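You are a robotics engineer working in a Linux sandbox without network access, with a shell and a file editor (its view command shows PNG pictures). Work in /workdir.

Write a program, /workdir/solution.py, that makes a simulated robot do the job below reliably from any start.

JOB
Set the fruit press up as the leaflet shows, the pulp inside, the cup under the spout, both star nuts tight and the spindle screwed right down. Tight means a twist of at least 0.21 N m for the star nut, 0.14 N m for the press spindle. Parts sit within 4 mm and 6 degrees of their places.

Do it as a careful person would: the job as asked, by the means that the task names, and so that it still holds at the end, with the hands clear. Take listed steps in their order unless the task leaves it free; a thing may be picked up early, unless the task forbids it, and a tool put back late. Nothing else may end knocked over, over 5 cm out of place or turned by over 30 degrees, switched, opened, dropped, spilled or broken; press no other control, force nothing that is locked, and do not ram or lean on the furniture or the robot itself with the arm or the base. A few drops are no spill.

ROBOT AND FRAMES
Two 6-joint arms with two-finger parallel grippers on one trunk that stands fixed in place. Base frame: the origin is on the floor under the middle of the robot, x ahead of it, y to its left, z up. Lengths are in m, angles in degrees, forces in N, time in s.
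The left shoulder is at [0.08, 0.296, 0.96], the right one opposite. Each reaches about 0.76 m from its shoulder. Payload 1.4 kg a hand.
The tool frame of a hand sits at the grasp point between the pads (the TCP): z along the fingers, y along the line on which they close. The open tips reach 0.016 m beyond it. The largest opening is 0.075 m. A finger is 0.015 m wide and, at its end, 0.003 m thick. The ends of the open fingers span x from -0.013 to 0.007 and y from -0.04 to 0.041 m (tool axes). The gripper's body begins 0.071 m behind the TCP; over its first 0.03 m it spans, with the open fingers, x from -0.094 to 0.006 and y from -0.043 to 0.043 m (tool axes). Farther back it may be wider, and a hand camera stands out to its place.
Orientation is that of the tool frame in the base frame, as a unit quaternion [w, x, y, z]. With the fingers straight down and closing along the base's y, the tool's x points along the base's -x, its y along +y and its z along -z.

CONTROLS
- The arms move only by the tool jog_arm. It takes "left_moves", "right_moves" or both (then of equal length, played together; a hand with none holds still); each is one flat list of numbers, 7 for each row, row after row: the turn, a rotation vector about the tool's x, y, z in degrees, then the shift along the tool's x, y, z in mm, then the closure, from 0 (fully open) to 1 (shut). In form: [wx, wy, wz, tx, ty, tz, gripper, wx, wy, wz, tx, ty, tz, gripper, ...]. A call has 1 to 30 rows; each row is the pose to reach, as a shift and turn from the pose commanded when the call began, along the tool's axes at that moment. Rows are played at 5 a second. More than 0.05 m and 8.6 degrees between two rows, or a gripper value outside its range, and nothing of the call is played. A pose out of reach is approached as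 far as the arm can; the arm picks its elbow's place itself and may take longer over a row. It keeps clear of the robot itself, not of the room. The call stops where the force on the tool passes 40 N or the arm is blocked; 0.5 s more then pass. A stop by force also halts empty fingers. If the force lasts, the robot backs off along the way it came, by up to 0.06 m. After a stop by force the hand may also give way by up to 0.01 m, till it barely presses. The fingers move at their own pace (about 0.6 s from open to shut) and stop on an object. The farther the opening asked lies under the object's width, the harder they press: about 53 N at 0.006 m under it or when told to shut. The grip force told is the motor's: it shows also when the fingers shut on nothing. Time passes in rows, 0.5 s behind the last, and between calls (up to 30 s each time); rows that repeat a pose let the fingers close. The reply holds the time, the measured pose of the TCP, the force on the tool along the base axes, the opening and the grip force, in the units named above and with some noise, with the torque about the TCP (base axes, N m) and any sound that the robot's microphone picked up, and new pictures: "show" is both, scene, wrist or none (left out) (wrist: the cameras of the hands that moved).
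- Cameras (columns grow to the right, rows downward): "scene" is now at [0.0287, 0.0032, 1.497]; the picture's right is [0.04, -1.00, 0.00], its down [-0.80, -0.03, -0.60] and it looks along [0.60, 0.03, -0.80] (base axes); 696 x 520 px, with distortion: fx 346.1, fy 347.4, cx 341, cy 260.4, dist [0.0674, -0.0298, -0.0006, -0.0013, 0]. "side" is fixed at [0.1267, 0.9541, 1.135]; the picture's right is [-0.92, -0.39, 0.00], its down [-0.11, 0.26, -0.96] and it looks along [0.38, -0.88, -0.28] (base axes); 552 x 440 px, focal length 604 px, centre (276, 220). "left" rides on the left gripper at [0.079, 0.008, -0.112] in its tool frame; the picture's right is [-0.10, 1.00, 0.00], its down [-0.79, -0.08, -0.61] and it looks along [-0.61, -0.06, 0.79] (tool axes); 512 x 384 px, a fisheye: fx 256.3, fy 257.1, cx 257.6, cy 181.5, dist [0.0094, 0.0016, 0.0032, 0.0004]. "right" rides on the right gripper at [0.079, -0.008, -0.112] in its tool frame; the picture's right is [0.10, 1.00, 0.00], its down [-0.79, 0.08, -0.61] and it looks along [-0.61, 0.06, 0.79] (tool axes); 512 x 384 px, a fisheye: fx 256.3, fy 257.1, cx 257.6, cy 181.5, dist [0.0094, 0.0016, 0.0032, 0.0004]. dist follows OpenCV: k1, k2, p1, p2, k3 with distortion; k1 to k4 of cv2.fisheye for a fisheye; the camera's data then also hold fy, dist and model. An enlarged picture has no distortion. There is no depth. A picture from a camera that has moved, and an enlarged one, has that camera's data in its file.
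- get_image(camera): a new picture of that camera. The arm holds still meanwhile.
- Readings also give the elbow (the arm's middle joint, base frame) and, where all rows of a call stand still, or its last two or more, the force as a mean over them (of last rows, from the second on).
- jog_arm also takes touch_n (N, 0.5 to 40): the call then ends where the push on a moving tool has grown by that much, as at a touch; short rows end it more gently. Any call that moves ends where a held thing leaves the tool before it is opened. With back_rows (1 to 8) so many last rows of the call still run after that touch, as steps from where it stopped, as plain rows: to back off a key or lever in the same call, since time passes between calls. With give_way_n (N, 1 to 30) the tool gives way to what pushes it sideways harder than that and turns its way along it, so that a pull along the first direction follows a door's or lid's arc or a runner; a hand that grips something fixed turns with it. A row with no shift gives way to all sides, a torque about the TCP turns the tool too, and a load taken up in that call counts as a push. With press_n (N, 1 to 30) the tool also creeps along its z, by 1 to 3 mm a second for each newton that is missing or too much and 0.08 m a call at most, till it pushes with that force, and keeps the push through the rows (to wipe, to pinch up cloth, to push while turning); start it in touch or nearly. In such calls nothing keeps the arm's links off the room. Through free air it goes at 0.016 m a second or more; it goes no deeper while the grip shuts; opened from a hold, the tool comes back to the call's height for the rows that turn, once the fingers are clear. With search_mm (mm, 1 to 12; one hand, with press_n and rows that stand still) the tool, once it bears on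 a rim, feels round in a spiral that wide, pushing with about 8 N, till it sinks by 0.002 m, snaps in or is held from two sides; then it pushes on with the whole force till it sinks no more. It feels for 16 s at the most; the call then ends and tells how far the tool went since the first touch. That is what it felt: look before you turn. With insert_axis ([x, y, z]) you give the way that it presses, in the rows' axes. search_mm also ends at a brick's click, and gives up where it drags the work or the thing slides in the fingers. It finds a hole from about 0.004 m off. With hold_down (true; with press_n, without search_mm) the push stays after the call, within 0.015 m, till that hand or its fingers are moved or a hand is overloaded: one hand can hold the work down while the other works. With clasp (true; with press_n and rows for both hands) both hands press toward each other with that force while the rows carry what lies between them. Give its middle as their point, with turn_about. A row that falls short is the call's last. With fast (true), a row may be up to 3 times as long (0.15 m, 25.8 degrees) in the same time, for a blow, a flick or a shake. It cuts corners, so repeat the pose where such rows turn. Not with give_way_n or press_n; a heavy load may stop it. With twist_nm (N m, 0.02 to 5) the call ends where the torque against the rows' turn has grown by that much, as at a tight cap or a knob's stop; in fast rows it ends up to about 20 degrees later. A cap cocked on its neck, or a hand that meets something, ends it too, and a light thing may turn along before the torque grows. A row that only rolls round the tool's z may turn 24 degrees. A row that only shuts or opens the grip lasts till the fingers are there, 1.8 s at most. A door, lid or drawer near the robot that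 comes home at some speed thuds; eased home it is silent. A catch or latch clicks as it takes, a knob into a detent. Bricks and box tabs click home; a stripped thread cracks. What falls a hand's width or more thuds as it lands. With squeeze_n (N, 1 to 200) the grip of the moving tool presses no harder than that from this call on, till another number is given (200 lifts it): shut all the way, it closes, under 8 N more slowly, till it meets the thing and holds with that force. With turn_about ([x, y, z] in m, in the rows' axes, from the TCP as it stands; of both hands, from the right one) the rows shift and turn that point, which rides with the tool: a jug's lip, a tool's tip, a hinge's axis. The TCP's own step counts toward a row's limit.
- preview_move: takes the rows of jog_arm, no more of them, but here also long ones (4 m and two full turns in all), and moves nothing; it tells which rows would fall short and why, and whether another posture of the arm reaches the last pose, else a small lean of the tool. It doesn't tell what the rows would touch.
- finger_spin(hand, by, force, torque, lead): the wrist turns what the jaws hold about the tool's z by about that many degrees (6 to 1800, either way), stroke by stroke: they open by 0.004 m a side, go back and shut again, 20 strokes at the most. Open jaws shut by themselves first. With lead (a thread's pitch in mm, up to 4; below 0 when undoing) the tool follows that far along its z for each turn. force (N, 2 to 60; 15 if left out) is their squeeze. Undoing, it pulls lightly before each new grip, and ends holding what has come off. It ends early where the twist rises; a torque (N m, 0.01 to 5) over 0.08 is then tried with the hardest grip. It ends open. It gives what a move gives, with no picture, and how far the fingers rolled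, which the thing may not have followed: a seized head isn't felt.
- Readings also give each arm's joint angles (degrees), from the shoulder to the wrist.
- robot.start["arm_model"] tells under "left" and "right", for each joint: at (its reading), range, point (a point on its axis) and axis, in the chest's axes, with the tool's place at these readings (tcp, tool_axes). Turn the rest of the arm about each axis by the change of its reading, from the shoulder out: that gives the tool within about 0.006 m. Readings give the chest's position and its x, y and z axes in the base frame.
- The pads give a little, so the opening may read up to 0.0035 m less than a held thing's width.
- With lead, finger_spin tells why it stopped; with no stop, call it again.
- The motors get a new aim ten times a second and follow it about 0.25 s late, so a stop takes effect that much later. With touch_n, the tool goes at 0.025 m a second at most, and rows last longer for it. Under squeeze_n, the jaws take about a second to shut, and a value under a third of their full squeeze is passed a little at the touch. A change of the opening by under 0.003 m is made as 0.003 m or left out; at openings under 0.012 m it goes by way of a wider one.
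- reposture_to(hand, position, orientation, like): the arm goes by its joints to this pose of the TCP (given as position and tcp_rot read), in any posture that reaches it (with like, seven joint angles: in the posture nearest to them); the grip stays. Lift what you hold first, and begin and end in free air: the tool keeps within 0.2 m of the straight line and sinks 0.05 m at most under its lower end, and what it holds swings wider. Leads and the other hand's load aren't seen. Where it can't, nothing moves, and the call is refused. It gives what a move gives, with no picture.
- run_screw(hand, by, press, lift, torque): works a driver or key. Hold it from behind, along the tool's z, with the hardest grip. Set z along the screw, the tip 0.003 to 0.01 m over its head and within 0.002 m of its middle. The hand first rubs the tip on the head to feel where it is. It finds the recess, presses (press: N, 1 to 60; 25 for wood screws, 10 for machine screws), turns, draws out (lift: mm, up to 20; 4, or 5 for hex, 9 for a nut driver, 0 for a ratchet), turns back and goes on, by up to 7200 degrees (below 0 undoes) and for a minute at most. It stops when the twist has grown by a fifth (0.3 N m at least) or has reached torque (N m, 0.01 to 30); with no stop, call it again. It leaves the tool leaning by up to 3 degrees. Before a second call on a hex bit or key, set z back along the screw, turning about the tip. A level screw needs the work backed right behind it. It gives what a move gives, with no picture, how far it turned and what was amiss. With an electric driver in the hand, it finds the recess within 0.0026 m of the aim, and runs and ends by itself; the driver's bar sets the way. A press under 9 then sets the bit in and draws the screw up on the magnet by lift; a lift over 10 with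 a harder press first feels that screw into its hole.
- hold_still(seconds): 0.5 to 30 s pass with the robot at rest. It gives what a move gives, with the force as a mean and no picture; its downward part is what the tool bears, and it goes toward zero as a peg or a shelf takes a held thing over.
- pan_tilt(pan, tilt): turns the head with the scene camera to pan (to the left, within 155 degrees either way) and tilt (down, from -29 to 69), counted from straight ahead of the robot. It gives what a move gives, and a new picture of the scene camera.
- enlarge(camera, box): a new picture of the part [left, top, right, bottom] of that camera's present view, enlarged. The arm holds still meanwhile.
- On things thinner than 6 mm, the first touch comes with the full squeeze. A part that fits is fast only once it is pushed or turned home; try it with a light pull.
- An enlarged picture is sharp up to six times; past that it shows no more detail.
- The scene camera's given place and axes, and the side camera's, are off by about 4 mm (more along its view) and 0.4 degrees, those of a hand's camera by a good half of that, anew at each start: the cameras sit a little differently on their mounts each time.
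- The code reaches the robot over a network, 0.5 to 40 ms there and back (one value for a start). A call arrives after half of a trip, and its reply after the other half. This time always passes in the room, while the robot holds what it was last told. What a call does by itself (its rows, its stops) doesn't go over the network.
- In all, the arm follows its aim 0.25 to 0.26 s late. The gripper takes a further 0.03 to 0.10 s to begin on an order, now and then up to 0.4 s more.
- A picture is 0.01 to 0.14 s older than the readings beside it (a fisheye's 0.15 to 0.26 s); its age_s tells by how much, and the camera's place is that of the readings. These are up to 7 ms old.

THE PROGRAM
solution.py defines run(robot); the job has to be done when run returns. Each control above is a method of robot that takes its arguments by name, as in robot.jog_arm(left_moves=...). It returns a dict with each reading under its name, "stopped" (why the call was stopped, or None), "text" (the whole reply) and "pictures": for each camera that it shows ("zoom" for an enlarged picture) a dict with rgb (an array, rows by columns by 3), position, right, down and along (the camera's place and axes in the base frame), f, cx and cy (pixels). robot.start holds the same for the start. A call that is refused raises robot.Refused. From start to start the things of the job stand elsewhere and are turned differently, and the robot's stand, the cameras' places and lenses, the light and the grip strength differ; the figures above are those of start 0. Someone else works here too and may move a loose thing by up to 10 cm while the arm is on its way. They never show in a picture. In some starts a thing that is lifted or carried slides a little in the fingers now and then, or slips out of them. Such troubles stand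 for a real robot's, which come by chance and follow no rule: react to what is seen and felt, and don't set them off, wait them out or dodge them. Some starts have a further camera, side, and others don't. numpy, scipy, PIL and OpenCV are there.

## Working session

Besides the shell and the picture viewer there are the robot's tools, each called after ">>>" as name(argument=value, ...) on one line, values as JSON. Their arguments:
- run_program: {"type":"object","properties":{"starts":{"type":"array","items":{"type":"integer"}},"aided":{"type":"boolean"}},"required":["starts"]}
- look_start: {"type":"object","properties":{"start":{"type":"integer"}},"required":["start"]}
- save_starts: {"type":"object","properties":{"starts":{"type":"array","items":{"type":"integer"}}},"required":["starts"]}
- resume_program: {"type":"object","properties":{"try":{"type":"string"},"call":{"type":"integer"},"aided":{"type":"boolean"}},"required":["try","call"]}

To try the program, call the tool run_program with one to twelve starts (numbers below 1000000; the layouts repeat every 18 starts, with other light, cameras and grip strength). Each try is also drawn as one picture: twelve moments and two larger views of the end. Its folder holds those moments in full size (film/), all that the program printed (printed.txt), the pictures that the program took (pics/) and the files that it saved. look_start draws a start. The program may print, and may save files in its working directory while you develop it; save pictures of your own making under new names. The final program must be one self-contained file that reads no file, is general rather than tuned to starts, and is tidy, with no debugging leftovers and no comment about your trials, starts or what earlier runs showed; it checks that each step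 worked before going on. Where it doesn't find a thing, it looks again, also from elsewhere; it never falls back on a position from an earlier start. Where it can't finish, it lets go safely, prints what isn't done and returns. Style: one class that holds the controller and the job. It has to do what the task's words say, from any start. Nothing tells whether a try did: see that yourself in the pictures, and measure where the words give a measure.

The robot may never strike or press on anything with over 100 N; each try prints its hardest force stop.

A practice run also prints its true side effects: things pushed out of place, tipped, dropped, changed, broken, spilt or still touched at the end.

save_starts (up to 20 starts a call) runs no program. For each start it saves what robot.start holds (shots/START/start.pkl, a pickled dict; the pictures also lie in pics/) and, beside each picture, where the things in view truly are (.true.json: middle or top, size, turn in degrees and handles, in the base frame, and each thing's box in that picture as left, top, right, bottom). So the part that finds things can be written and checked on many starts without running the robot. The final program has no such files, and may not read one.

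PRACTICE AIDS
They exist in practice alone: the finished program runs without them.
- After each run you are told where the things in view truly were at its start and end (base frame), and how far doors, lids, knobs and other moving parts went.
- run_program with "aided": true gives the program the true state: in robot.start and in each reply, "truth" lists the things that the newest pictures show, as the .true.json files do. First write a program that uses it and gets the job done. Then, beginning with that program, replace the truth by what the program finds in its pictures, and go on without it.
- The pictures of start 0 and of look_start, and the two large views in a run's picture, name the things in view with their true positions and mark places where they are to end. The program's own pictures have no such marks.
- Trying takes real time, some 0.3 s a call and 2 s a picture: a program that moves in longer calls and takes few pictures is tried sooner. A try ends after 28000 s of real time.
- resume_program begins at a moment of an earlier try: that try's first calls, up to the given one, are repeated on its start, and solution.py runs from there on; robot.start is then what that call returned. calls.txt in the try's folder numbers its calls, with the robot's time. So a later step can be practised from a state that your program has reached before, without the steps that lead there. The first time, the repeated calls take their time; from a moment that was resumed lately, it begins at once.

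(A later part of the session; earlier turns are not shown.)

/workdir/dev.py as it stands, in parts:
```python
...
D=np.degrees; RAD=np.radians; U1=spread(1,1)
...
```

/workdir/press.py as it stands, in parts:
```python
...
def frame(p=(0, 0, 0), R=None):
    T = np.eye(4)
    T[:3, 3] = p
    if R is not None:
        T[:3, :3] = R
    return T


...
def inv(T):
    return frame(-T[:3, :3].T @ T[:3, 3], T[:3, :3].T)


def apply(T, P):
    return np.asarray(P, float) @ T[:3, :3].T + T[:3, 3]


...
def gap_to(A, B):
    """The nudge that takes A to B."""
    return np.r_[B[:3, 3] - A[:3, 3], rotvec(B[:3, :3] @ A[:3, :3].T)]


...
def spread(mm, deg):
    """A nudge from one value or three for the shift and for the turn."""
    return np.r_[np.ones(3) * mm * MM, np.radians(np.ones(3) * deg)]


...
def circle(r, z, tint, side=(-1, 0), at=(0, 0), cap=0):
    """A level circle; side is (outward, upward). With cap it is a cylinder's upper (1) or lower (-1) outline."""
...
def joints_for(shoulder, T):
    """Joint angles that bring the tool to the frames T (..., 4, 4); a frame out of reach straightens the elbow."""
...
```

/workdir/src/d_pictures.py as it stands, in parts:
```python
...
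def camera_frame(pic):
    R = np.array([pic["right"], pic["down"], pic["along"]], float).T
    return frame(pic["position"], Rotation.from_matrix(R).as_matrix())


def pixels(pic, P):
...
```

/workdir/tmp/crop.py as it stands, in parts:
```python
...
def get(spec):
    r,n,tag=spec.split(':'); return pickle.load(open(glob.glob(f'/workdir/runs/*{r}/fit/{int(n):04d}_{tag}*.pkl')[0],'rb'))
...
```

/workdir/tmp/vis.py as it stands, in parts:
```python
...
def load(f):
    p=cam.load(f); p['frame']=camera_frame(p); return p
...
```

```bash
cd /workdir && grep -nE "base (left|right|scene)|CHOOSE|PRINT|SITS|!!" runs/024_start25/log.txt | head -90
```

```text
1:[4 8s]   base scene True share 0.90 moved 2.8 0.1 -4.0 -0.1 0.0 -2.4 | base 2.3 0.8 -2.2 -2.4
3:[13 30s]   base left True share 0.85 moved -8.7 2.5 -10.1 -0.6 3.3 0.7 | base 2.7 -0.6 0.6 -0.0
4:[15 36s]   base left True share 0.72 moved -7.6 -2.1 -2.5 0.2 1.0 -0.4 | base 1.3 0.2 0.1 -0.1
5:[17 43s]   base left True share 0.80 moved 0.9 1.1 1.6 -0.0 0.1 -0.1 | base 0.7 0.2 -1.1 -0.1
6:[19 48s]   base left True share 0.75 moved 0.9 0.3 0.1 0.0 0.0 0.1 | base -0.3 0.2 0.2 0.0
7:[21 53s]   base left True share 0.88 moved -1.7 0.5 -0.6 0.1 0.1 -0.1 | base -0.1 -0.1 -1.2 0.0
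8:[23 58s]   base left True share 0.83 moved -0.2 -1.0 -0.2 -0.0 0.1 -0.0 | base -0.4 -0.2 -0.6 0.0
9:[26 69s]   base right True share 0.83 moved -22.5 -20.2 -14.4 -1.6 5.0 -2.3 | base 3.0 2.1 1.4 0.1
10:[28 73s]   base right True share 0.78 moved -3.4 4.4 5.9 0.6 1.8 -0.1 | base 3.3 0.5 0.0 0.3
11:[30 77s]   base right True share 0.78 moved -0.6 -0.3 -4.3 -0.2 0.1 -0.0 | base 1.2 1.2 -1.2 0.1
12:[32 83s]   base right True share 0.84 moved -1.4 -2.5 0.7 -0.0 0.4 0.1 | base -0.0 -0.1 -0.5 0.0
13:[34 86s]   base right True share 0.84 moved 0.8 2.0 0.1 0.2 0.0 0.1 | base 0.2 0.0 -0.8 -0.0
14:[36 90s]   base right True share 0.92 moved 0.7 0.9 0.2 0.0 -0.0 0.1 | base 0.2 0.1 0.0 0.0
16:[36 90s] CHOOSE strainer -> seat right tilt 10 w 7.5 drop 12.5 via (0, 0, 35) effort 1.7 at 528.6 -428.4
24:[46 110s]   base right True share 0.62 moved 0.1 -1.0 0.2 -0.0 -0.1 -0.0 | base 0.1 -0.0 0.3 0.0
28:[48 113s]   base right True share 0.54 moved -0.6 0.9 -0.3 0.1 -0.0 0.1 | base 0.0 -0.1 -0.5 -0.0
34:[54 122s]   base right True share 0.62 moved 0.4 0.6 0.6 0.1 -0.1 0.0 | base -0.0 0.0 -0.4 -0.0
37:[54 122s] SITS strainer True 0.1 -0.4 -1.1 targetTRUTH strainer 0.9 0.3 -0.5 tilt 0 est 0.0 off -15.8 -4.5 5.5
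39:[54 122s] CHOOSE parcel -> seat left tilt 54 w 59 drop 0 via (0, 0, 35) effort 0.9 at 574.9 288.7
48:[67 153s]   base left True share 0.45 moved 1.1 0.5 2.4 -0.2 0.1 -0.1 | base -0.3 -0.0 1.0 0.0
52:[69 155s]   base left True share 0.44 moved 0.6 0.4 0.3 -0.0 0.0 0.0 | base -0.0 -0.1 0.1 -0.0
57:[74 162s]   base left True share 0.52 moved 1.4 -1.6 2.8 -0.3 -0.2 -0.1 | base 0.3 -0.6 -1.0 -0.1
60:[74 162s] SITS parcel True 0.0 2.2 0.6 targetTRUTH parcel 1.1 -3.1 -1.5 tilt 0 est 0.0 off -15.8 -3.9 5.4
62:[74 162s] CHOOSE stave4 -> slot4 right tilt 48 w 24 drop 0 via (0, 28, 36) effort 2.1 at 406.1 69.8
71:[88 212s]   base right True share 0.86 moved 0.9 -0.1 1.0 0.1 -0.0 0.0 | base 0.2 -0.1 -0.1 0.0
75:[91 215s]   base right True share 0.72 moved -0.3 1.0 0.1 0.0 0.0 0.0 | base 0.1 -0.0 0.1 0.0
81:[99 227s]   base right True share 0.72 moved 0.0 0.8 -0.2 0.0 -0.0 0.0 | base 0.1 0.1 -0.0 0.0
84:[99 227s] SITS stave4 True 0.5 -0.1 -0.6 targetTRUTH stave4 0.5 0.7 -0.5 tilt 0 est 0.0 off -16.2 -3.9 5.5
86:[99 227s] CHOOSE stave3 -> slot6 right tilt 48 w 24 drop 0 via (0, 28, 36) effort 2.1 at 396.2 106.8
94:[109 249s]   base right True share 0.85 moved 1.5 -0.5 0.5 -0.0 -0.1 -0.0 | base 0.1 0.2 -0.0 -0.0
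98:[112 252s]   base right True share 0.83 moved -0.1 0.1 0.0 0.0 0.0 -0.0 | base -0.0 0.0 0.1 -0.0
104:[122 267s]   base right True share 0.83 moved 0.1 0.2 0.0 0.0 -0.0 0.0 | base -0.0 0.0 0.0 -0.0
107:[122 267s] SITS stave3 True -0.1 0.9 -0.3 targetTRUTH stave3 0.4 0.7 -0.5 tilt 0 est 0.0 off -16.3 -4.2 5.5
109:[122 267s] CHOOSE stave9 -> slot5 right tilt 54 w 24 drop 11 via (0, 0, 100) effort 3.3 at 456.8 83.2
117:[132 286s]   base right True share 0.96 moved 0.3 -0.3 0.1 -0.0 -0.0 -0.0 | base 0.0 -0.0 0.1 -0.0
121:[134 291s]   base right True share 0.69 moved 0.2 -0.4 -0.0 -0.0 0.0 -0.0 | base 0.0 -0.0 -0.1 -0.0
126:[139 298s]   base right True share 0.71 moved 0.1 -0.0 -0.0 -0.0 0.0 -0.0 | base 0.0 -0.0 -0.0 -0.0
129:[139 298s] SITS stave9 True 0.7 0.0 -0.1 targetTRUTH stave9 1.0 0.4 -0.5 tilt 0 est 0.0 off -16.3 -4.1 5.5
131:[139 298s] CHOOSE stave2 -> slot3 right tilt 30 w 9 drop 11 via (0, 28, 36) effort 3.1 at 390.6 140.2
141:[152 326s]   base right False share 0.07 moved 0.0 0.0 0.0 0.0 -0.0 0.0 | base 0.0 0.0 0.0 -0.0
142:[154 327s]   base right False share 0.17 moved 0.0 0.0 0.0 0.0 -0.0 0.0 | base 0.0 0.0 0.0 -0.0
143:PRINT Trying again: the press is not where it was. 
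144:[158 335s]   base scene True share 0.86 moved -0.5 -0.4 -0.0 -0.0 -0.0 -0.0 | base -0.7 -0.4 -0.1 -0.0
147:[162 344s]   base right True share 0.76 moved 0.5 0.4 0.1 -0.0 -0.0 0.0 | base 0.2 0.1 0.2 0.0
152:[165 348s]   base right True share 0.73 moved -0.4 0.1 -0.3 -0.0 0.0 -0.0 | base -0.1 0.0 0.2 -0.0
162:[174 360s]   base right True share 0.70 moved 0.7 -0.5 -0.2 -0.0 -0.0 -0.0 | base 0.2 -0.3 0.1 -0.0
180:[186 375s]   base right True share 0.70 moved 0.4 -0.3 -0.1 -0.0 -0.0 -0.0 | base 0.1 -0.1 0.0 -0.0
190:[197 390s]   base right True share 0.61 moved -0.0 0.3 -0.0 0.0 0.0 -0.0 | base -0.0 0.2 0.0 -0.0
193:[197 390s] SITS stave2 True -0.3 0.3 0.4 targetTRUTH stave2 0.4 -0.9 -0.5 tilt 0 est 0.0 off -16.0 -3.7 5.1
195:[197 390s] CHOOSE stave1 -> slot2 right tilt 60 w 9 drop 0 via (0, 0, 100) effort 1.2 at 382.8 179.6
205:[208 415s]   base right True share 0.82 moved -0.3 0.4 0.2 0.0 0.0 0.0 | base -0.1 0.1 0.1 0.0
210:[210 420s]   base right True share 0.63 moved -0.8 0.4 0.2 0.0 0.0 0.0 | base -0.1 0.2 0.3 0.0
220:[216 427s]   base right True share 0.63 moved -0.3 0.1 -0.2 0.0 0.0 -0.0 | base -0.0 0.0 -0.1 -0.0
231:[226 442s]   base right True share 0.61 moved -0.2 0.0 -0.1 0.0 0.0 -0.0 | base -0.0 0.0 -0.0 -0.0
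234:[226 442s] SITS stave1 True -0.0 0.8 -0.1 targetTRUTH stave1 -29.3 -9.4 -0.5 tilt 0 est 0.0 off -15.7 -4.1 4.8
236:[226 442s] CHOOSE stave0 -> slot7 left tilt 60 w 9 drop 0 via (0, 0, 100) effort 1.1 at 374.4 211.9
246:[239 476s]   base left True share 0.77 moved 0.0 -0.4 0.2 -0.1 0.0 0.0 | base 0.1 0.0 0.1 0.0
251:[241 480s]   base left True share 0.66 moved 0.5 -0.1 -0.4 0.0 -0.0 0.1 | base 0.1 -0.1 -0.2 0.1
261:[246 486s]   base left True share 0.59 moved 0.5 -0.2 0.5 -0.0 -0.0 0.0 | base 0.1 0.3 0.1 0.0
275:[256 499s]   base left True share 0.65 moved 0.1 0.3 -0.0 -0.0 0.0 0.1 | base 0.0 0.2 0.1 0.1
286:[269 519s]   base left True share 0.62 moved -0.4 -1.0 0.1 -0.0 -0.0 0.0 | base -0.2 -0.4 -0.1 0.0
289:[269 519s] SITS stave0 True -0.1 -1.0 -0.3 targetTRUTH stave0 -0.5 0.5 -0.5 tilt 0 est 0.0 off -15.7 -4.0 4.7
291:[269 519s] CHOOSE stave5 -> slot1 left tilt 48 w 9 drop 0 via (0, 28, 36) effort 1.0 at 426.3 223.3
300:[279 543s]   base left True share 0.65 moved -0.3 -0.7 0.1 -0.1 0.0 0.0 | base -0.1 -0.1 0.2 0.0
305:[282 547s]   base left True share 0.62 moved -0.0 0.6 -0.3 0.0 -0.0 0.0 | base 0.0 0.1 -0.1 -0.0
314:[289 556s]   base left True share 0.62 moved -0.2 -0.2 0.1 -0.0 -0.0 0.0 | base -0.1 -0.1 0.0 -0.0
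327:[301 571s]   base left True share 0.60 moved -0.2 0.1 -0.1 0.0 0.0 0.0 | base -0.1 0.0 0.0 0.0
340:[313 587s]   base left True share 0.62 moved -0.1 0.3 -0.3 0.0 0.0 0.0 | base -0.0 0.1 -0.0 -0.0
353:[321 597s]   base left True share 0.59 moved -0.1 -0.4 0.3 -0.0 -0.0 0.0 | base -0.1 -0.3 -0.0 -0.0
366:[333 613s]   base left True share 0.63 moved -0.3 -0.1 -0.3 -0.0 0.0 0.0 | base -0.1 0.0 0.0 -0.0
377:PRINT Trying again: the stave5 does not go in. 
378:[343 632s]   base scene True share 0.85 moved 0.5 0.1 -0.0 -0.0 -0.0 -0.1 | base 0.4 0.1 0.0 -0.1
381:[347 642s]   base left True share 0.68 moved 0.2 0.2 0.0 -0.0 -0.0 0.0 | base 0.0 0.0 -0.1 0.0
385:[350 646s]   base left True share 0.63 moved -0.4 -0.4 -0.1 -0.0 0.0 -0.0 | base -0.1 -0.0 0.0 0.0
394:[358 656s]   base left True share 0.61 moved 0.2 0.4 0.2 0.0 -0.0 0.0 | base 0.1 0.2 0.0 0.0
408:[368 669s]   base left True share 0.60 moved -0.6 -0.4 -0.2 -0.0 0.0 0.0 | base -0.3 -0.2 0.1 0.0
417:[377 682s]   base left True share 0.57 moved 0.5 0.2 0.2 0.0 -0.0 0.0 | base 0.3 0.1 -0.0 0.0
420:[377 682s] SITS stave5 True -0.0 0.3 0.1 targetTRUTH stave5 0.9 -0.6 -0.5 tilt 0 est 0.0 off -15.5 -3.9 4.6
422:[377 682s] CHOOSE stave6 -> slot0 left tilt 48 w 9 drop 0 via (0, 28, 36) effort 1.0 at 436.9 188.7
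431:[387 704s]   base left True share 0.66 moved -2.0 -1.0 -0.2 -0.0 0.0 -0.1 | base -0.7 -0.0 0.4 -0.0
436:[390 707s]   base left True share 0.52 moved 0.5 0.4 0.0 -0.0 -0.0 -0.0 | base 0.2 0.0 -0.1 -0.0
443:[400 722s]   base left True share 0.58 moved -0.3 -0.1 -0.2 0.0 -0.0 0.0 | base -0.1 0.0 0.0 0.0
446:[400 722s] SITS stave6 True 0.0 -0.4 -0.1 targetTRUTH stave6 0.2 0.2 -0.5 tilt 0 est 0.0 off -15.0 -4.0 4.3
448:[400 722s] CHOOSE stave7 -> slot8 right tilt 54 w 9 drop 0 via (0, 28, 36) effort 1.9 at 445.6 153.9
450:PRINT Trying again: the rack is not where it was. 
451:[410 751s]   base scene True share 0.83 moved 0.6 0.0 -0.0 -0.0 -0.0 -0.0 | base 0.5 0.1 0.0 -0.0
452:[412 752s]   base scene True share 0.85 moved 0.1 0.0 -0.0 -0.0 -0.0 0.0 | base 0.0 0.0 -0.0 0.0
456:[413 752s] CHOOSE stave7 -> slot8 right tilt 54 w 9 drop 0 via (0, 28, 36) effort 1.9 at 446.7 153.1
458:PRINT Trying again: the rack is not where it was. 
459:[421 773s]   base scene True share 0.85 moved 0.0 0.0 -0.0 -0.0 -0.0 0.0 | base -0.0 0.0 -0.0 0.0
```

```bash
cd /workdir && sed -n '131,146p;448,475p' runs/024_start25/log.txt; cat tmp/crop.py; ls runs/024_start25/fit | sed -n '1,400p' | grep -E "^0(15[0-9]|40[0-9]|41[0-9])" 
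```

```text
[139 298s] CHOOSE stave2 -> slot3 right tilt 30 w 9 drop 11 via (0, 28, 36) effort 3.1 at 390.6 140.2
[141 304s]   measure rack 0.75/0.70 0.8 4.8 1.6 0.3 -0.0 0.8
[141 304s]   looked TRUTH stave2 3.7 2.1 3.5 tilt 0 est 0.6 off -16.3 -4.1 5.5
[142 307s]   glide 0.5 5.6 -39.6 err 1.5 -0.3 -0.6 -0.1 -0.1 -0.2 F -3.9 -3.6 1.5 
[143 309s]   glide -1.5 0.3 -20.5 err 1.3 1.3 3.7 0.8 -0.6 0.0 F 1.3 -0.3 3.2 
[146 314s]   settle True 3 1.3 1.4 3.8 0.8 -0.6 0.0 -> -0.4 -1.3 0.6 -0.5 -0.8 -0.2
[147 315s]   close 1 gap 8.1 42.8
[150 321s]   measure stave2 0.67/0.62 -0.4 1.1 -2.0 0.4 0.1 1.1
[150 321s]   measure stave2 0.85/0.75 -0.3 -0.3 -3.6 -2.1 0.0 1.7
[150 321s]   held 0.5 0.3 1.2 0.2 0.8 0.4 TRUTH stave2 11.4 -6.4 6.5 tilt 12 est 11.9 off -16.3 -4.1 5.5
[152 326s]   base right False share 0.07 moved 0.0 0.0 0.0 0.0 -0.0 0.0 | base 0.0 0.0 0.0 -0.0
[154 327s]   base right False share 0.17 moved 0.0 0.0 0.0 0.0 -0.0 0.0 | base 0.0 0.0 0.0 -0.0
PRINT Trying again: the press is not where it was. 
[158 335s]   base scene True share 0.86 moved -0.5 -0.4 -0.0 -0.0 -0.0 -0.0 | base -0.7 -0.4 -0.1 -0.0
[160 339s]   measure stave2 0.84/0.74 -0.2 -0.5 0.2 -0.3 -0.1 0.2
[160 339s]   held 0.4 0.3 1.0 0.2 0.7 0.3 TRUTH stave2 9.3 -1.2 -1.8 tilt 7 est 8.7 off -15.6 -3.8 5.6
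[400 722s] CHOOSE stave7 -> slot8 right tilt 54 w 9 drop 0 via (0, 28, 36) effort 1.9 at 445.6 153.9
[405 740s]   measure rack 0.17/0.25 -6.0 2.8 1.0 -0.0 -0.1 0.0
PRINT Trying again: the rack is not where it was. 
[410 751s]   base scene True share 0.83 moved 0.6 0.0 -0.0 -0.0 -0.0 -0.0 | base 0.5 0.1 0.0 -0.0
[412 752s]   base scene True share 0.85 moved 0.1 0.0 -0.0 -0.0 -0.0 0.0 | base 0.0 0.0 -0.0 0.0
[413 752s]   measure rack 0.91/0.91 1.1 -0.6 0.0 0.0 -0.4 -0.6
[413 752s]   sight scene rack True
[413 752s] FOUND rack 421.3 147.7 736.6 lean 0
[413 752s] CHOOSE stave7 -> slot8 right tilt 54 w 9 drop 0 via (0, 28, 36) effort 1.9 at 446.7 153.1
[416 762s]   measure rack 0.15/0.23 -2.2 -2.2 -0.2 0.0 -0.0 0.4
PRINT Trying again: the rack is not where it was. 
[421 773s]   base scene True share 0.85 moved 0.0 0.0 -0.0 -0.0 -0.0 0.0 | base -0.0 0.0 -0.0 0.0
[423 774s]   base scene True share 0.85 moved 0.0 -0.0 -0.0 -0.0 -0.0 0.0 | base -0.0 0.0 -0.0 0.0
[424 774s]   measure rack 0.89/0.89 0.1 0.0 -0.3 -0.0 -0.0 -0.0
[424 774s]   sight scene rack True
[424 774s] FOUND rack 421.4 147.7 736.2 lean 0
[424 774s] CHOOSE stave7 -> slot8 right tilt 54 w 9 drop 0 via (0, 28, 36) effort 1.9 at 446.8 153.1
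[427 784s]   measure rack 0.13/0.22 -5.3 -0.8 0.4 0.0 -0.1 0.7
PRINT Trying again: the rack is not where it was. 
[432 795s]   base scene True share 0.85 moved 0.0 0.0 -0.0 -0.0 -0.0 0.0 | base -0.0 0.0 -0.0 0.0
[434 797s]   base scene True share 0.85 moved 0.0 0.0 -0.0 -0.0 -0.0 -0.0 | base -0.0 0.0 -0.0 -0.0
[435 797s]   measure rack 0.91/0.91 0.0 0.0 -0.2 -0.0 0.0 -0.0
[435 797s]   sight scene rack True
[435 797s] FOUND rack 421.4 147.8 736.0 lean 0
[435 797s] CHOOSE stave7 -> slot8 right tilt 54 w 9 drop 0 via (0, 28, 36) effort 1.9 at 446.9 153.1
[438 806s]   measure rack 0.16/0.23 -4.7 4.4 2.4 -0.1 -0.1 0.9
PRINT Trying again: the rack is not where it was. 
[443 818s]   base scene True share 0.85 moved 0.0 -0.0 0.0 -0.0 -0.0 0.0 | base -0.0 0.0 -0.0 0.0
import sys,glob,pickle; sys.path.insert(0,'/workdir')
from press import *
def seen_edges(pic,m,T,bl): return in_view(pic,facing_edges(pic,m,T),T,bl)
# crop.py size ncols marks run:n:tag ...
def get(spec):
    r,n,tag=spec.split(':'); return pickle.load(open(glob.glob(f'/workdir/runs/*{r}/fit/{int(n):04d}_{tag}*.pkl')[0],'rb'))
def tile(pic,model,T,bl,S,marks=True,text=''):
    U=pixels(pic,apply(T,edges_from(model,apply(inv(T),pic['frame'][:3,3]))[:,:3])); c=(U.min(0)+U.max(0))/2; w=(U.max(0)-U.min(0)).max()*1.35; k=S/w
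    im=cv2.warpAffine(pic['rgb'][:,:,::-1],np.array([[k,0,S/2-k*(c[0]-.5)-.5],[0,k,S/2-k*(c[1]-.5)-.5]]),(S,S),flags=cv2.INTER_CUBIC)
    im=(255*(im/255.)**.7).astype(np.uint8)
    if marks:
        for u in (pixels(pic,apply(T,seen_edges(pic,model,T,bl)[:,:3]))-c)*k+S/2-.5: cv2.circle(im,(int(u[0]*8),int(u[1]*8)),7,(0,255,0),-1,cv2.LINE_AA,3)
    cv2.putText(im,text,(3,14),0,.45,(0,0,255),1); return im
def mont(ims,nc):
    S=ims[0].shape[0]; g=np.zeros((S*-(-len(ims)//nc),S*nc,3),np.uint8)
    for k,i in enumerate(ims): g[k//nc*S:k//nc*S+S,k%nc*S:k%nc*S+S]=i
    cv2.imwrite('/workdir/tmp/m.png',g)
if __name__=='__main__':
    S,nc,marks=map(int,sys.argv[1:4]); ims=[]
    for spec in sys.argv[4:]:
        pic,tag,model,prior,T,bl=get(spec); ims.append(tile(pic,model,T,bl,S,marks,spec))
    mont(ims,nc)
0150.jpg
0150_stave2.pkl
0152.jpg
0152_base.pkl
0154.jpg
0154_base.pkl
0158.jpg
0158_base.pkl
0400.jpg
0400_base.pkl
0400_stave6.pkl
0405.jpg
0405_rack.pkl
0410.jpg
0410_base.pkl
0412.jpg
0412_base.pkl
0413.jpg
0413_rack.pkl
0416.jpg
0416_rack.pkl
```

```bash
cd /workdir && python3 -c "
import cv2,numpy as np
ims=[cv2.resize(cv2.imread(f'runs/024_start25/fit/{n:04d}.jpg'),(640,480)) for n in (152,154,405,416)]
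cv2.imwrite('tmp/m.png',np.vstack([np.hstack(ims[:2]),np.hstack(ims[2:])]))"
```

```text
(no output)
```

View /workdir/tmp/m.png

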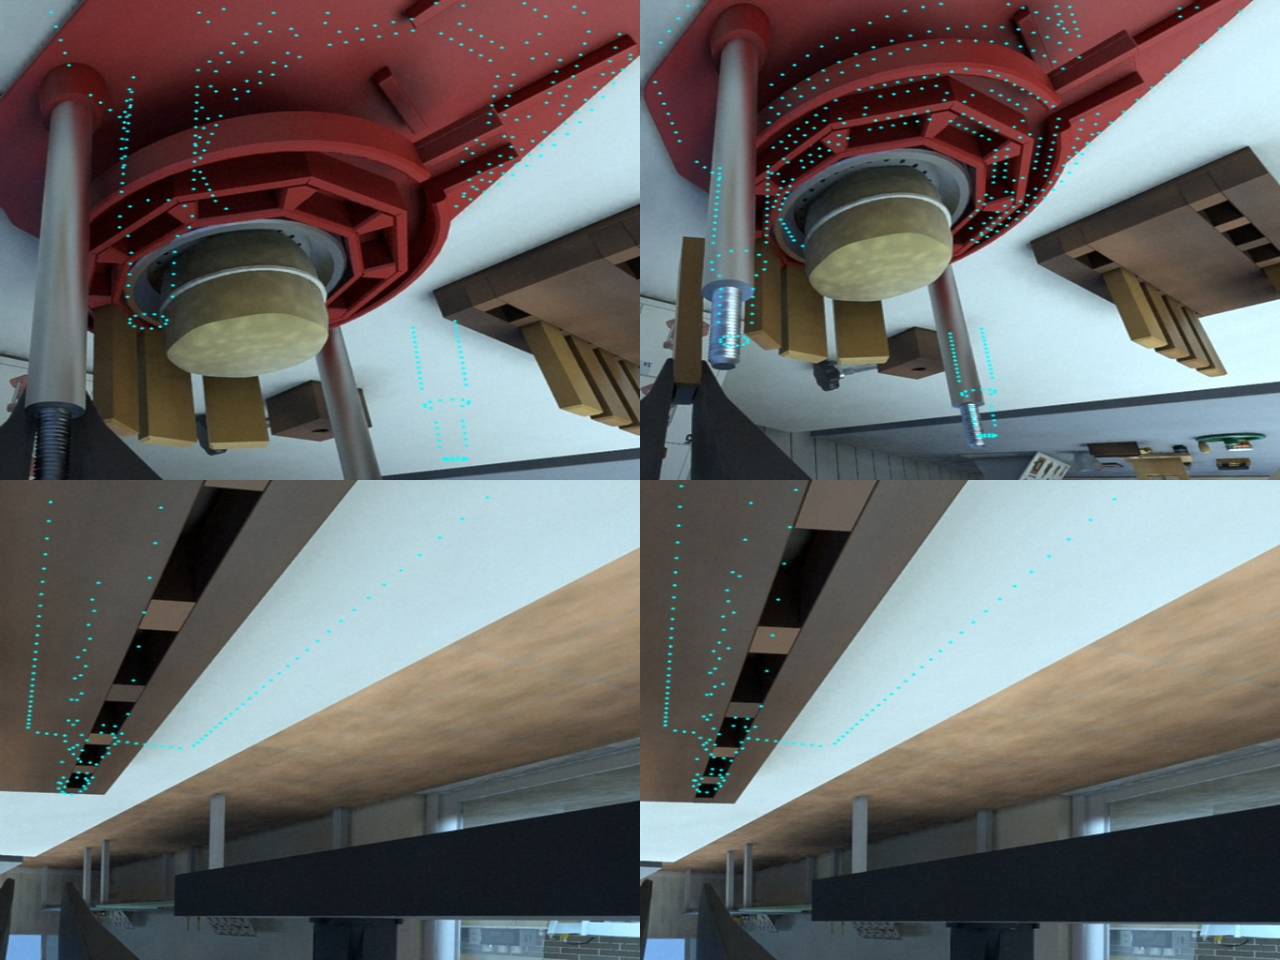

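```bash
cd /workdir && cat src/b_z_arm.py; cat > tmp/q.py <<'E'
import sys; sys.path.insert(0,'/workdir/tmp')
from crop import *
np.set_printoptions(suppress=True,precision=2,linewidth=200)
for s in ('024_start25:139:base','024_start25:141:rack','024_start25:150:stave2','024_start25:152:base','024_start25:154:base','024_start25:162:base','024_start25:405:rack','024_start25:416:rack'):
    pic=get(s)[0]; print(s,np.degrees(pic['q']),gap_to(camera_frame(pic),pic['frame'])/spread(1,1),pic['f'])
E
timeout 100 python3 tmp/q.py; grep -E "^ *(150|151|152|153|154|40[1-5]) " runs/024_start25/calls.txt | cut -c1-260
```

```text
# ---------------------------------------------------------------- arm geometry

HANDS = ("left", "right")
SIDE = {"left": 1, "right": -1}
UPPER_ARM, FOREARM, WRIST = 0.264, math.hypot(0.245, 0.06), 0.074
FOREARM_KINK = math.atan2(0.06, 0.245)
TCP_FROM_WRIST = np.array([0.044, 0.0, 0.1663])
TOOL_AXES = np.array([[0.0, 0, 1], [0, 1, 0], [-1, 0, 0]])
JOINT_LOW = np.radians([-148, -88, 22, -88, -88, -118])
JOINT_HIGH = np.radians([148, 118, 175, 88, 88, 118])
JOINT_STIFFNESS = np.array([80.0, 80, 80, 10, 10, 10])
JOINT_FRICTION = np.radians([0.28, 1.15, 0.95, 0.75, 0.75, 0.58])
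JOINT_SCATTER = np.radians([0.08, 0.2, 0.25, 0.2, 0.13, 0.13])


def chain(shoulder, q):
    """Tool frames for joint angles q (..., 6), with a point on each joint's axis and its direction."""
    q = np.asarray(q, float)
    R1 = turns(2, q[..., 0])
    fore = q[..., 1] + q[..., 2] - math.pi / 2
    R4 = R1 @ turns(1, fore + q[..., 3])
    R5 = R4 @ turns(2, q[..., 4])
    p2 = shoulder + 0.02 * R1[..., 0]
    p3 = p2 + UPPER_ARM * (R1 @ turns(1, q[..., 1]))[..., 2]
    p4 = p3 + FOREARM * (R1 @ turns(1, fore - FOREARM_KINK))[..., 0]
    p5 = p4 + WRIST * R4[..., 0]
    T = np.zeros(q.shape[:-1] + (4, 4))
    T[..., :3, :3] = R5 @ turns(0, q[..., 5]) @ TOOL_AXES
    T[..., :3, 3] = p5 + T[..., :3, :3] @ TCP_FROM_WRIST
    T[..., 3, 3] = 1
    points = np.stack([p2 * 0 + shoulder, p2, p3, p4, p5, p5], -2)
    return T, points, np.stack([R1[..., 2], R1[..., 1], R1[..., 1], R1[..., 1], R4[..., 2], R5[..., 0]], -2)


def joints_for(shoulder, T):
    """Joint angles that bring the tool to the frames T (..., 4, 4); a frame out of reach straightens the elbow."""
    w = T[..., :3, 3] - T[..., :3, :3] @ TCP_FROM_WRIST - shoulder
    q1 = np.arctan2(w[..., 1], w[..., 0])
    M = turns(2, -q1) @ T[..., :3, :3] @ TOOL_AXES.T
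    pitch = np.arctan2(-M[..., 2, 0], M[..., 0, 0])
    r = np.hypot(w[..., 0], w[..., 1]) - 0.02 - WRIST * np.cos(pitch)
    z = w[..., 2] + WRIST * np.sin(pitch)
    bend = np.arccos(np.clip((r * r + z * z - UPPER_ARM ** 2 - FOREARM ** 2) / (2 * UPPER_ARM * FOREARM), -1, 1))
    q2 = np.arctan2(r, z) - np.arctan2(FOREARM * np.sin(bend), UPPER_ARM + FOREARM * np.cos(bend))
    q3 = bend + FOREARM_KINK
    q4 = (pitch - q2 - q3 + 1.5 * math.pi) % (2 * math.pi) - math.pi
    return np.stack([q1, q2, q3, q4, np.arcsin(M[..., 1, 0].clip(-1, 1)), np.arctan2(-M[..., 1, 2], M[..., 1, 1])], -1)


def joint_room(q):
    """Degrees left to the nearest joint limit."""
    return np.degrees(np.minimum(q - JOINT_LOW, JOINT_HIGH - q).min(-1))


def hand_frame(p, yaw, tilt=0.0):
    """The tool at p with level jaws, its fingers tilted from straight down toward the heading yaw."""
    return frame(p) @ spun(2, yaw) @ spun(1, 180 - tilt)


def jacobian(shoulder, q, point):
    """How a point that rides with the tool is nudged by each joint."""
    _, P, axes = chain(shoulder, q)
    return np.vstack([np.cross(axes, point - P).T, axes.T])


# ---------------------------------------------------------------- the gripper (tool frame, mm)

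FULL_OPENING = 75.0
# Along a finger: z, the x of its two edges, its thickness.
FINGER = np.array([[16, -8, 4, 3], [8, -13, 6, 5], [0, -17, 6, 7.5], [-20, -30, 6, 15], [-40, -46, 6, 23], [-58, -70, 6, 27], [-71, -94, 6, 27]])


@functools.lru_cache(maxsize=None)
def hand_spheres(side, opening):
    """Spheres (x, y, z, radius) in metres that cover the hand; those away from the fingertips include a margin."""
    out = []
    for z in (16, 12, 8, 4, 0, -5, -10, -16, -23, -31, -40, -49, -58, -66):
        x0, x1, thickness = (np.interp(-z, -FINGER[:, 0], FINGER[:, k]) for k in (1, 2, 3))
        r = min(thickness / 2, 7.0)
        for x in np.linspace(x0 + r, x1 - r, math.ceil((x1 - x0) / (1.2 * r + 2))):
            out += [(x, s * (opening / 2 + y), z, r + max(0, -z - 30) / 12) for s in (1, -1) for y in {r, thickness - r}]
    out += [(x, y, -81, 16) for x in np.linspace(-83, -5, 6) for y in np.linspace(-32, 32, 5)]
    out += [(-44, 0, z, 36) for z in (-115, -140, -165)] + [(-80, 0, -112, 20)]
    out += [(x, 8 * side, -122, 11) for x in range(0, 80, 12)] + [(86, 8 * side, -121, 19)]
    return np.array(out) * MM


def hand_solids(opening):
    """The fingers and the gripper's body, as they hide things from a camera."""
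    solids = [prism(oblong(-94, 6, -70, 70), -190, -62)]
    for s, (near, far) in itertools.product((1, -1), ((0, 2), (2, 4), (4, 6))):
        (z0, x0, _, t0), (z1, x1, _, t1) = FINGER[near], FINGER[far]
        back, outer = unit([z1 - z0, 0, x0 - x1]), unit([0, s * (z0 - z1), t1 - t0])
        planes = [[0, 0, 1, z0], [0, 0, -1, -z1], [1, 0, 0, 6], [0, -s, 0, -opening / 2], [*back, back @ [x0, 0, z0]],
                  [*outer, outer @ [0, s * (opening / 2 + t0), z0]]]
        solids.append(("hull", np.array(planes) * [1, 1, 1, MM]))
    return solids


def arm_spheres(shoulder, Q, spheres):
    """For each posture in Q the centres of the hand's spheres, the wrist's and the forearm's, and their radii."""
    T, P, axes = chain(shoulder, Q)
    links = [P[:, 4] + 0.07 * axes[:, 4], P[:, 4] + 0.035 * axes[:, 4], (P[:, 3] + P[:, 4]) / 2]
    links += [P[:, 3] + t * (P[:, 2] - P[:, 3]) for t in (0, 0.2, 0.4)]
    centres = np.einsum("qij,nj->qni", T[:, :3, :3], spheres[:, :3]) + T[:, None, :3, 3]
    return np.concatenate([centres, np.stack(links, 1)], 1), np.r_[spheres[:, 3], np.full(len(links), 0.05)]
024_start25:139:base [22.66 30.79 93.56  8.58 -2.2   4.89] [ 8.19  5.7  -3.42  0.2  -6.61  1.96] 373.2
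024_start25:141:rack [ 46.89  56.77  40.93  68.49  25.19 -48.29] [ 7.76 18.73 -8.63  4.14 -6.02  2.69] 666.1
024_start25:150:stave2 [ 35.66  54.36  20.86  78.21  21.33 -43.15] [11.59 16.74 -3.57  2.49 -6.82  2.52] 697.5
024_start25:152:base [ 11.89  39.47  64.29  47.71  12.65 -17.8 ] [12.99  2.21 -7.47 -0.45 -7.04  2.44] 410.6
024_start25:154:base [ 11.92  39.69  64.7   49.55  12.62 -17.52] [12.59  2.41 -8.77 -0.35 -7.11  2.51] 327.8
024_start25:162:base [ 12.02  42.99  60.6   52.95  12.39 -17.46] [11.57  1.63 -9.6  -0.27 -7.01  2.6 ] 418.3
024_start25:405:rack [ 38.36  58.76  47.3   46.5   47.62 -46.96] [10.68 18.04 -2.55  3.57 -7.38  1.88] 342.7
024_start25:416:rack [ 38.14  57.16  50.72  43.72  47.18 -46.33] [10.9  17.56 -2.5   3.51 -7.4   1.87] 343.8
150 320.9 s enlarge
151 325.9 s jog_arm
152 325.9 s enlarge
153 327.3 s hold_still
154 327.3 s enlarge
401 729.9 s jog_arm
402 730.6 s jog_arm
403 737.3 s jog_arm
404 739.8 s jog_arm
405 739.8 s enlarge
```

```bash
cd /workdir && cat > solution.py <<'E'
import sys; sys.path.insert(0,'/workdir')
from dev import *
def run(robot):
    s=robot.start
    for k in s:
        if k.startswith('right'): print(k,s[k])
    T=frame(s['right_position'],Rotation.from_quat(np.roll(s['right_tcp_rot'],-1)).as_matrix())
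    print(D(joints_for(np.array(s['chest position'])+[.06,-.3,0],T)))
    r=robot.hold_still(seconds=2)
    print(r['text'])
    robot.get_image(camera='scene'); robot.get_image(camera='right')
    try: robot.get_image(camera='side')
    except Exception as e: print(e)
E
ls runs/024_start25 | head -20; python3 - <<'E'
import pickle
s=pickle.load(open('/workdir/shots/0/start.pkl','rb'))
print(s['arm_model']['right'])
E
```

```text
calls.txt
ck
film
film.png
fit
log.txt
pics
printed.txt
solution.py
watchdog.txt
{'at': [45.01, 18.7, 0.0, 76.72, 84.19, 90.3, 44.18], 'range': [[-148.0, 173.0], [-88.0, 118.0], [0.0, 0.0], [2.0, 175.0], [-88.0, 88.0], [2.0, 178.0], [-118.0, 118.0]], 'point': [[0.06, -0.3, -0.0409], [0.0741, -0.2858, 0.0], [0.0741, -0.2858, 0.0], [0.134, -0.226, 0.2501], [0.3104, -0.0495, 0.2867], [0.3387, -0.0212, 0.2129], [0.3111, -0.0491, 0.1774]], 'axis': [[0.0, 0.0, 1.0], [-0.7072, 0.707, 0.0], [0.0, 0.0, 0.0], [-0.7072, 0.707, 0.0], [-0.7072, 0.707, 0.0], [-0.707, -0.7072, -0.0068], [0.0085, 0.0011, -1.0]], 'slides': [False, False, False, False, False, False, False], 'tcp': [0.2682, -0.0496, 0.046], 'tool_axes': [[-0.9999, -0.0144, -0.0085], [-0.0144, 0.9999, 0.001], [0.0085, 0.0011, -1.0]]}
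```

>>> resume_program(try="024_start25", call=404)

```text
start 25: the program ran to its end; ended at 742 s after 4 calls; force stops 0; side effects: none; picture: runs/025_start25/film.png
truly, at the start (base frame, m): press base middle [0.48, -0.101, 0.838], turned -89.0 degrees; oak stave middle [0.361, 0.206, 0.791], turned -77.0 degrees; oak stave middle [0.369, 0.171, 0.791], turned -77.0 degrees; oak stave middle [0.377, 0.136, 0.791], turned -77.0 degrees; oak stave middle [0.386, 0.101, 0.791], turned -77.0 degrees; oak stave middle [0.394, 0.066, 0.791], turned -77.0 degrees; oak stave middle [0.412, 0.218, 0.791], turned -77.0 degrees; oak stave middle [0.42, 0.183, 0.791], turned -77.0 degrees; oak stave middle [0.428, 0.148, 0.791], turned -77.0 degrees; oak stave middle [0.436, 0.113, 0.791], turned -77.0 degrees; oak stave middle [0.444, 0.078, 0.791], turned -77.0 degrees; strainer dish middle [0.509, -0.432, 0.749], turned -82.0 degrees; apple pulp parcel middle [0.565, 0.283, 0.767], turned 102.0 degrees; top hoop middle [0.593, -0.3, 0.748], turned -84.0 degrees; pressing plate middle [0.441, -0.283, 0.757], turned 84.0 degrees; cross beam middle [0.35, -0.34, 0.752], turned -91.0 degrees
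truly, at the end (base frame, m): press base middle [0.48, -0.101, 0.838], turned -89.0 degrees; oak stave middle [0.509, -0.05, 0.837], turned 2.0 degrees; oak stave middle [0.51, -0.151, 0.837], turned -179.0 degrees; oak stave middle [0.54, -0.14, 0.837], turned -143.0 degrees; oak stave middle [0.539, -0.059, 0.837], turned -35.0 degrees; oak stave middle [0.558, -0.115, 0.837], turned -107.0 degrees; oak stave middle [0.481, -0.142, 0.837], turned -35.0 degrees; oak stave middle [0.462, -0.117, 0.837], turned -70.0 degrees; oak stave middle [0.435, 0.149, 0.791], turned -79.0 degrees; oak stave middle [0.442, 0.114, 0.791], turned -79.0 degrees; oak stave middle [0.557, -0.084, 0.837], turned -71.0 degrees; strainer dish middle [0.51, -0.101, 0.801], turned -55.0 degrees; apple pulp parcel middle [0.509, -0.097, 0.823], turned 102.0 degrees; top hoop middle [0.593, -0.3, 0.748], turned -84.0 degrees; pressing plate middle [0.441, -0.283, 0.757], turned 84.0 degrees; cross beam middle [0.35, -0.34, 0.752], turned -91.0 degrees
right_position [0.4427, 0.1318, 0.8868]
right_tcp_rot [-0.246, 0.673, -0.589, -0.375]
right_force [-13.2, -8.2, -2.0]
right_mean force [-8.98, -5.79, -0.04]
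right_ft_torque [0.03, -0.05, -0.06]
right_finger_gap 0.0173
right_grasp_force 0.1
right_joint angles [38.4, 58.9, 0.0, 47.0, 46.7, 42.4, -47.0]
right_elbow [0.2531, -0.147, 1.096]
right joints allow a turn about the tool's z of [40.0, -70.0]
[ 38.36  58.76  47.3   46.5   47.62 -46.96]
t: 742.3
left_position: [0.1477, 0.4548, 1.0127]
left_tcp_rot: [0.043, -0.505, 0.862, 0.025]
left_force: [1.6, 3.0, 3.8]
left_mean force: [2.36, 3.23, 3.26]
left_ft_torque: [-0.08, -0.04, 0.0]
left_finger_gap: 0.02
left_grasp_force: 0.1
left_joint angles: [-60.5, -15.5, 0.0, 109.7, 80.1, 90.0, 0.2]
left_elbow: [0.0351, 0.256, 1.2139]
right_position: [0.4437, 0.1327, 0.8889]
right_tcp_rot: [-0.248, 0.673, -0.588, -0.374]
right_force: [-11.3, -6.7, -0.6]
right_mean force: [-12.23, -7.43, -1.4]
right_ft_torque: [0.03, -0.06, -0.03]
right_finger_gap: 0.0173
right_grasp_force: 0.0
right_joint angles: [38.4, 58.9, 0.0, 46.5, 46.8, 42.4, -47.0]
right_elbow: [0.2531, -0.147, 1.096]
chest position: [0.0002, 0.0001, 0.96]
chest axes: [[1.0, 0.0, 0.0], [0.0, 1.0, 0.0], [0.0, 0.0, 1.0]]
head pan, tilt: [-0.1, 55.9]
```

```bash
cd /workdir && ls runs/025_start25/pics && python3 -c "
import cv2,numpy as np,glob
fs=sorted(glob.glob('runs/025_start25/pics/*.png'))
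print(fs)
ims=[cv2.resize(cv2.imread(f),(696,520)) for f in fs[-4:]]
while len(ims)<4: ims.append(ims[0]*0)
cv2.imwrite('tmp/m.png',np.vstack([np.hstack(ims[:2]),np.hstack(ims[2:])]))"
```

```text
451_scene.json
451_scene.png
452_right.json
452_right.png
453_side.json
453_side.png
['runs/025_start25/pics/451_scene.png', 'runs/025_start25/pics/452_right.png', 'runs/025_start25/pics/453_side.png']
```

View /workdir/tmp/m.png

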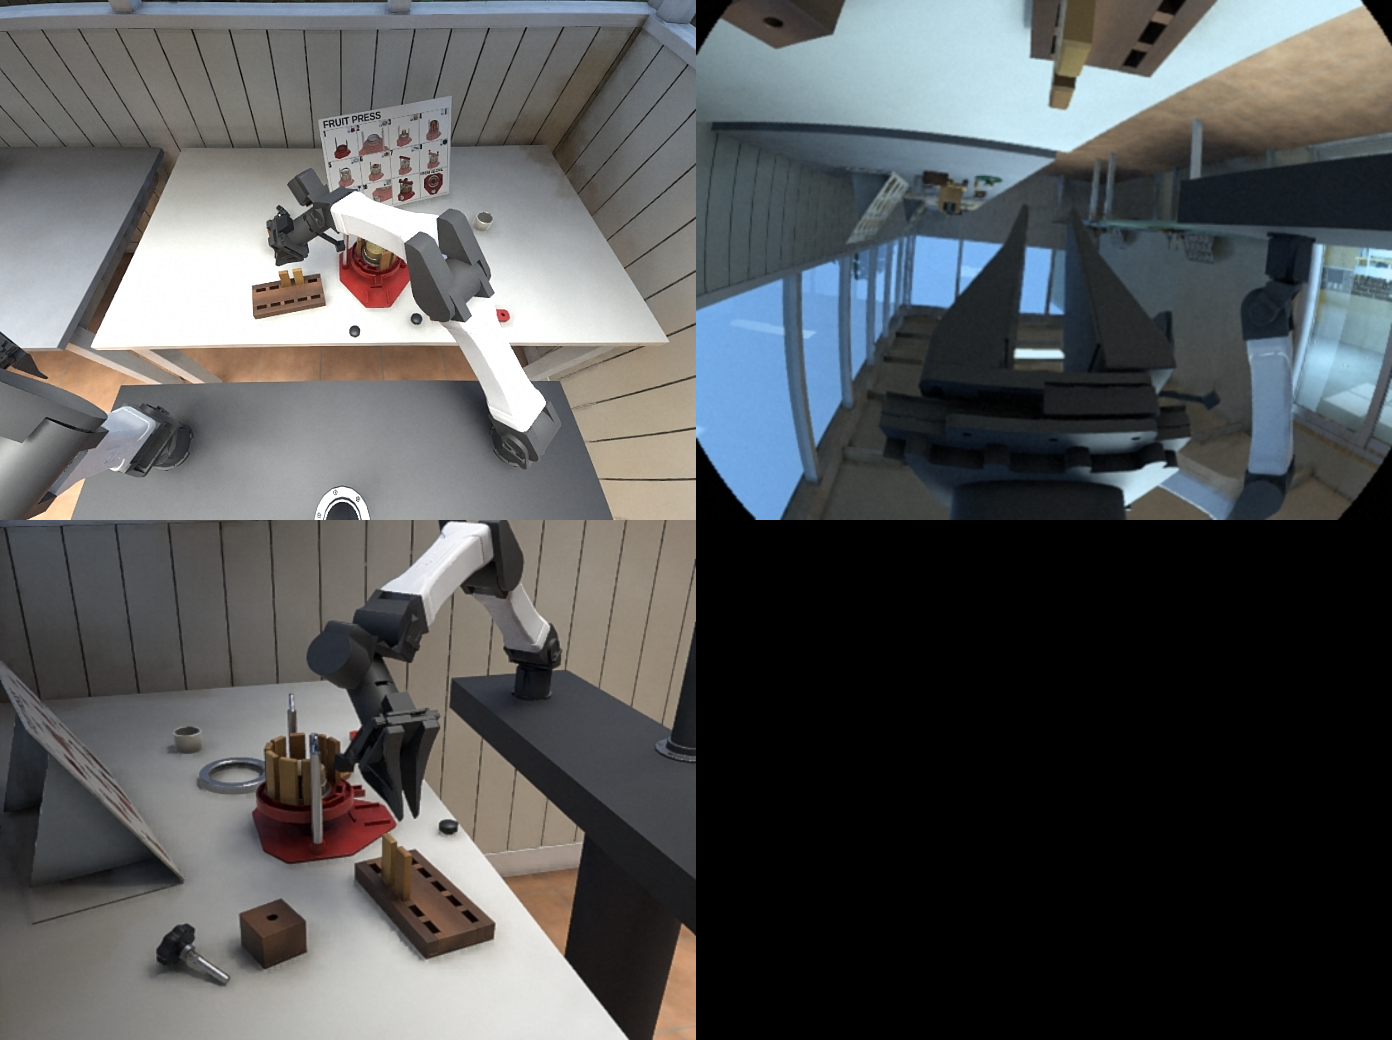

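```bash
cd /workdir && cat runs/025_start25/pics/452_right.json; echo; cat > tmp/q.py <<'E'
import sys,json; sys.path.insert(0,'/workdir/tmp')
from crop import *
np.set_printoptions(suppress=True,precision=3,linewidth=200)
pic,tag,model,prior,T,bl=get('024_start25:405:rack')
print({k:(v if not hasattr(v,'shape') or v.size<5 else v.shape) for k,v in pic.items() if k!='marks'})
j=json.load(open('/workdir/runs/025_start25/pics/452_right.json')); j['rgb']=cv2.imread('/workdir/runs/025_start25/pics/452_right.png')
# same correction as in the enlarged picture
j['frame']=pic['frame']@inv(camera_frame(pic))@camera_frame(j)
im=cv2.resize(j['rgb'],None,fx=2,fy=2)
for u in pixels(j,apply(prior[0],model['edges'][:,:3])): cv2.circle(im,(int(2*u[0]),int(2*u[1])),1,(0,255,0),-1)
j['frame']=camera_frame(j)
for u in pixels(j,apply(prior[0],model['edges'][:,:3])): cv2.circle(im,(int(2*u[0]),int(2*u[1])),1,(0,0,255),-1)
cv2.imwrite('/workdir/tmp/m.png',im[:500])
print(prior[0]); print(pic['frame'][:3,3],camera_frame(pic)[:3,3])
E
timeout 100 python3 tmp/q.py
```

```text
{"position": [0.4772, 0.0005, 0.8914], "right": [-0.9696, -0.2432, 0.026], "down": [0.0297, -0.0114, 0.9995], "along": [-0.2429, 0.9699, 0.0183], "f": 256.3, "cx": 257.6, "cy": 181.5, "fy": 257.1, "dist": [0.0094, 0.0016, 0.0032, 0.0004], "model": "fisheye", "age_s": 0.196}
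{'position': array([ 0.477, -0.001,  0.889]), 'right': array([-0.97 , -0.243,  0.031]), 'down': array([ 0.034, -0.008,  0.999]), 'along': array([-0.242,  0.97 ,  0.016]), 'f': 342.7, 'cx': 28.2, 'cy': 465.6, 'age_s': 0.208, 'rgb': (512, 512, 3), 'camera': 'right', 'given': (4, 4), 'q': (6,), 'lash_side': (6,), 'frame': (4, 4), 'n': 405}
[[ 0.218  0.976  0.004  0.42 ]
 [-0.976  0.218  0.001  0.148]
 [ 0.    -0.005  1.     0.737]
 [ 0.     0.     0.     1.   ]]
[0.487 0.018 0.887] [ 0.477 -0.001  0.889]
```

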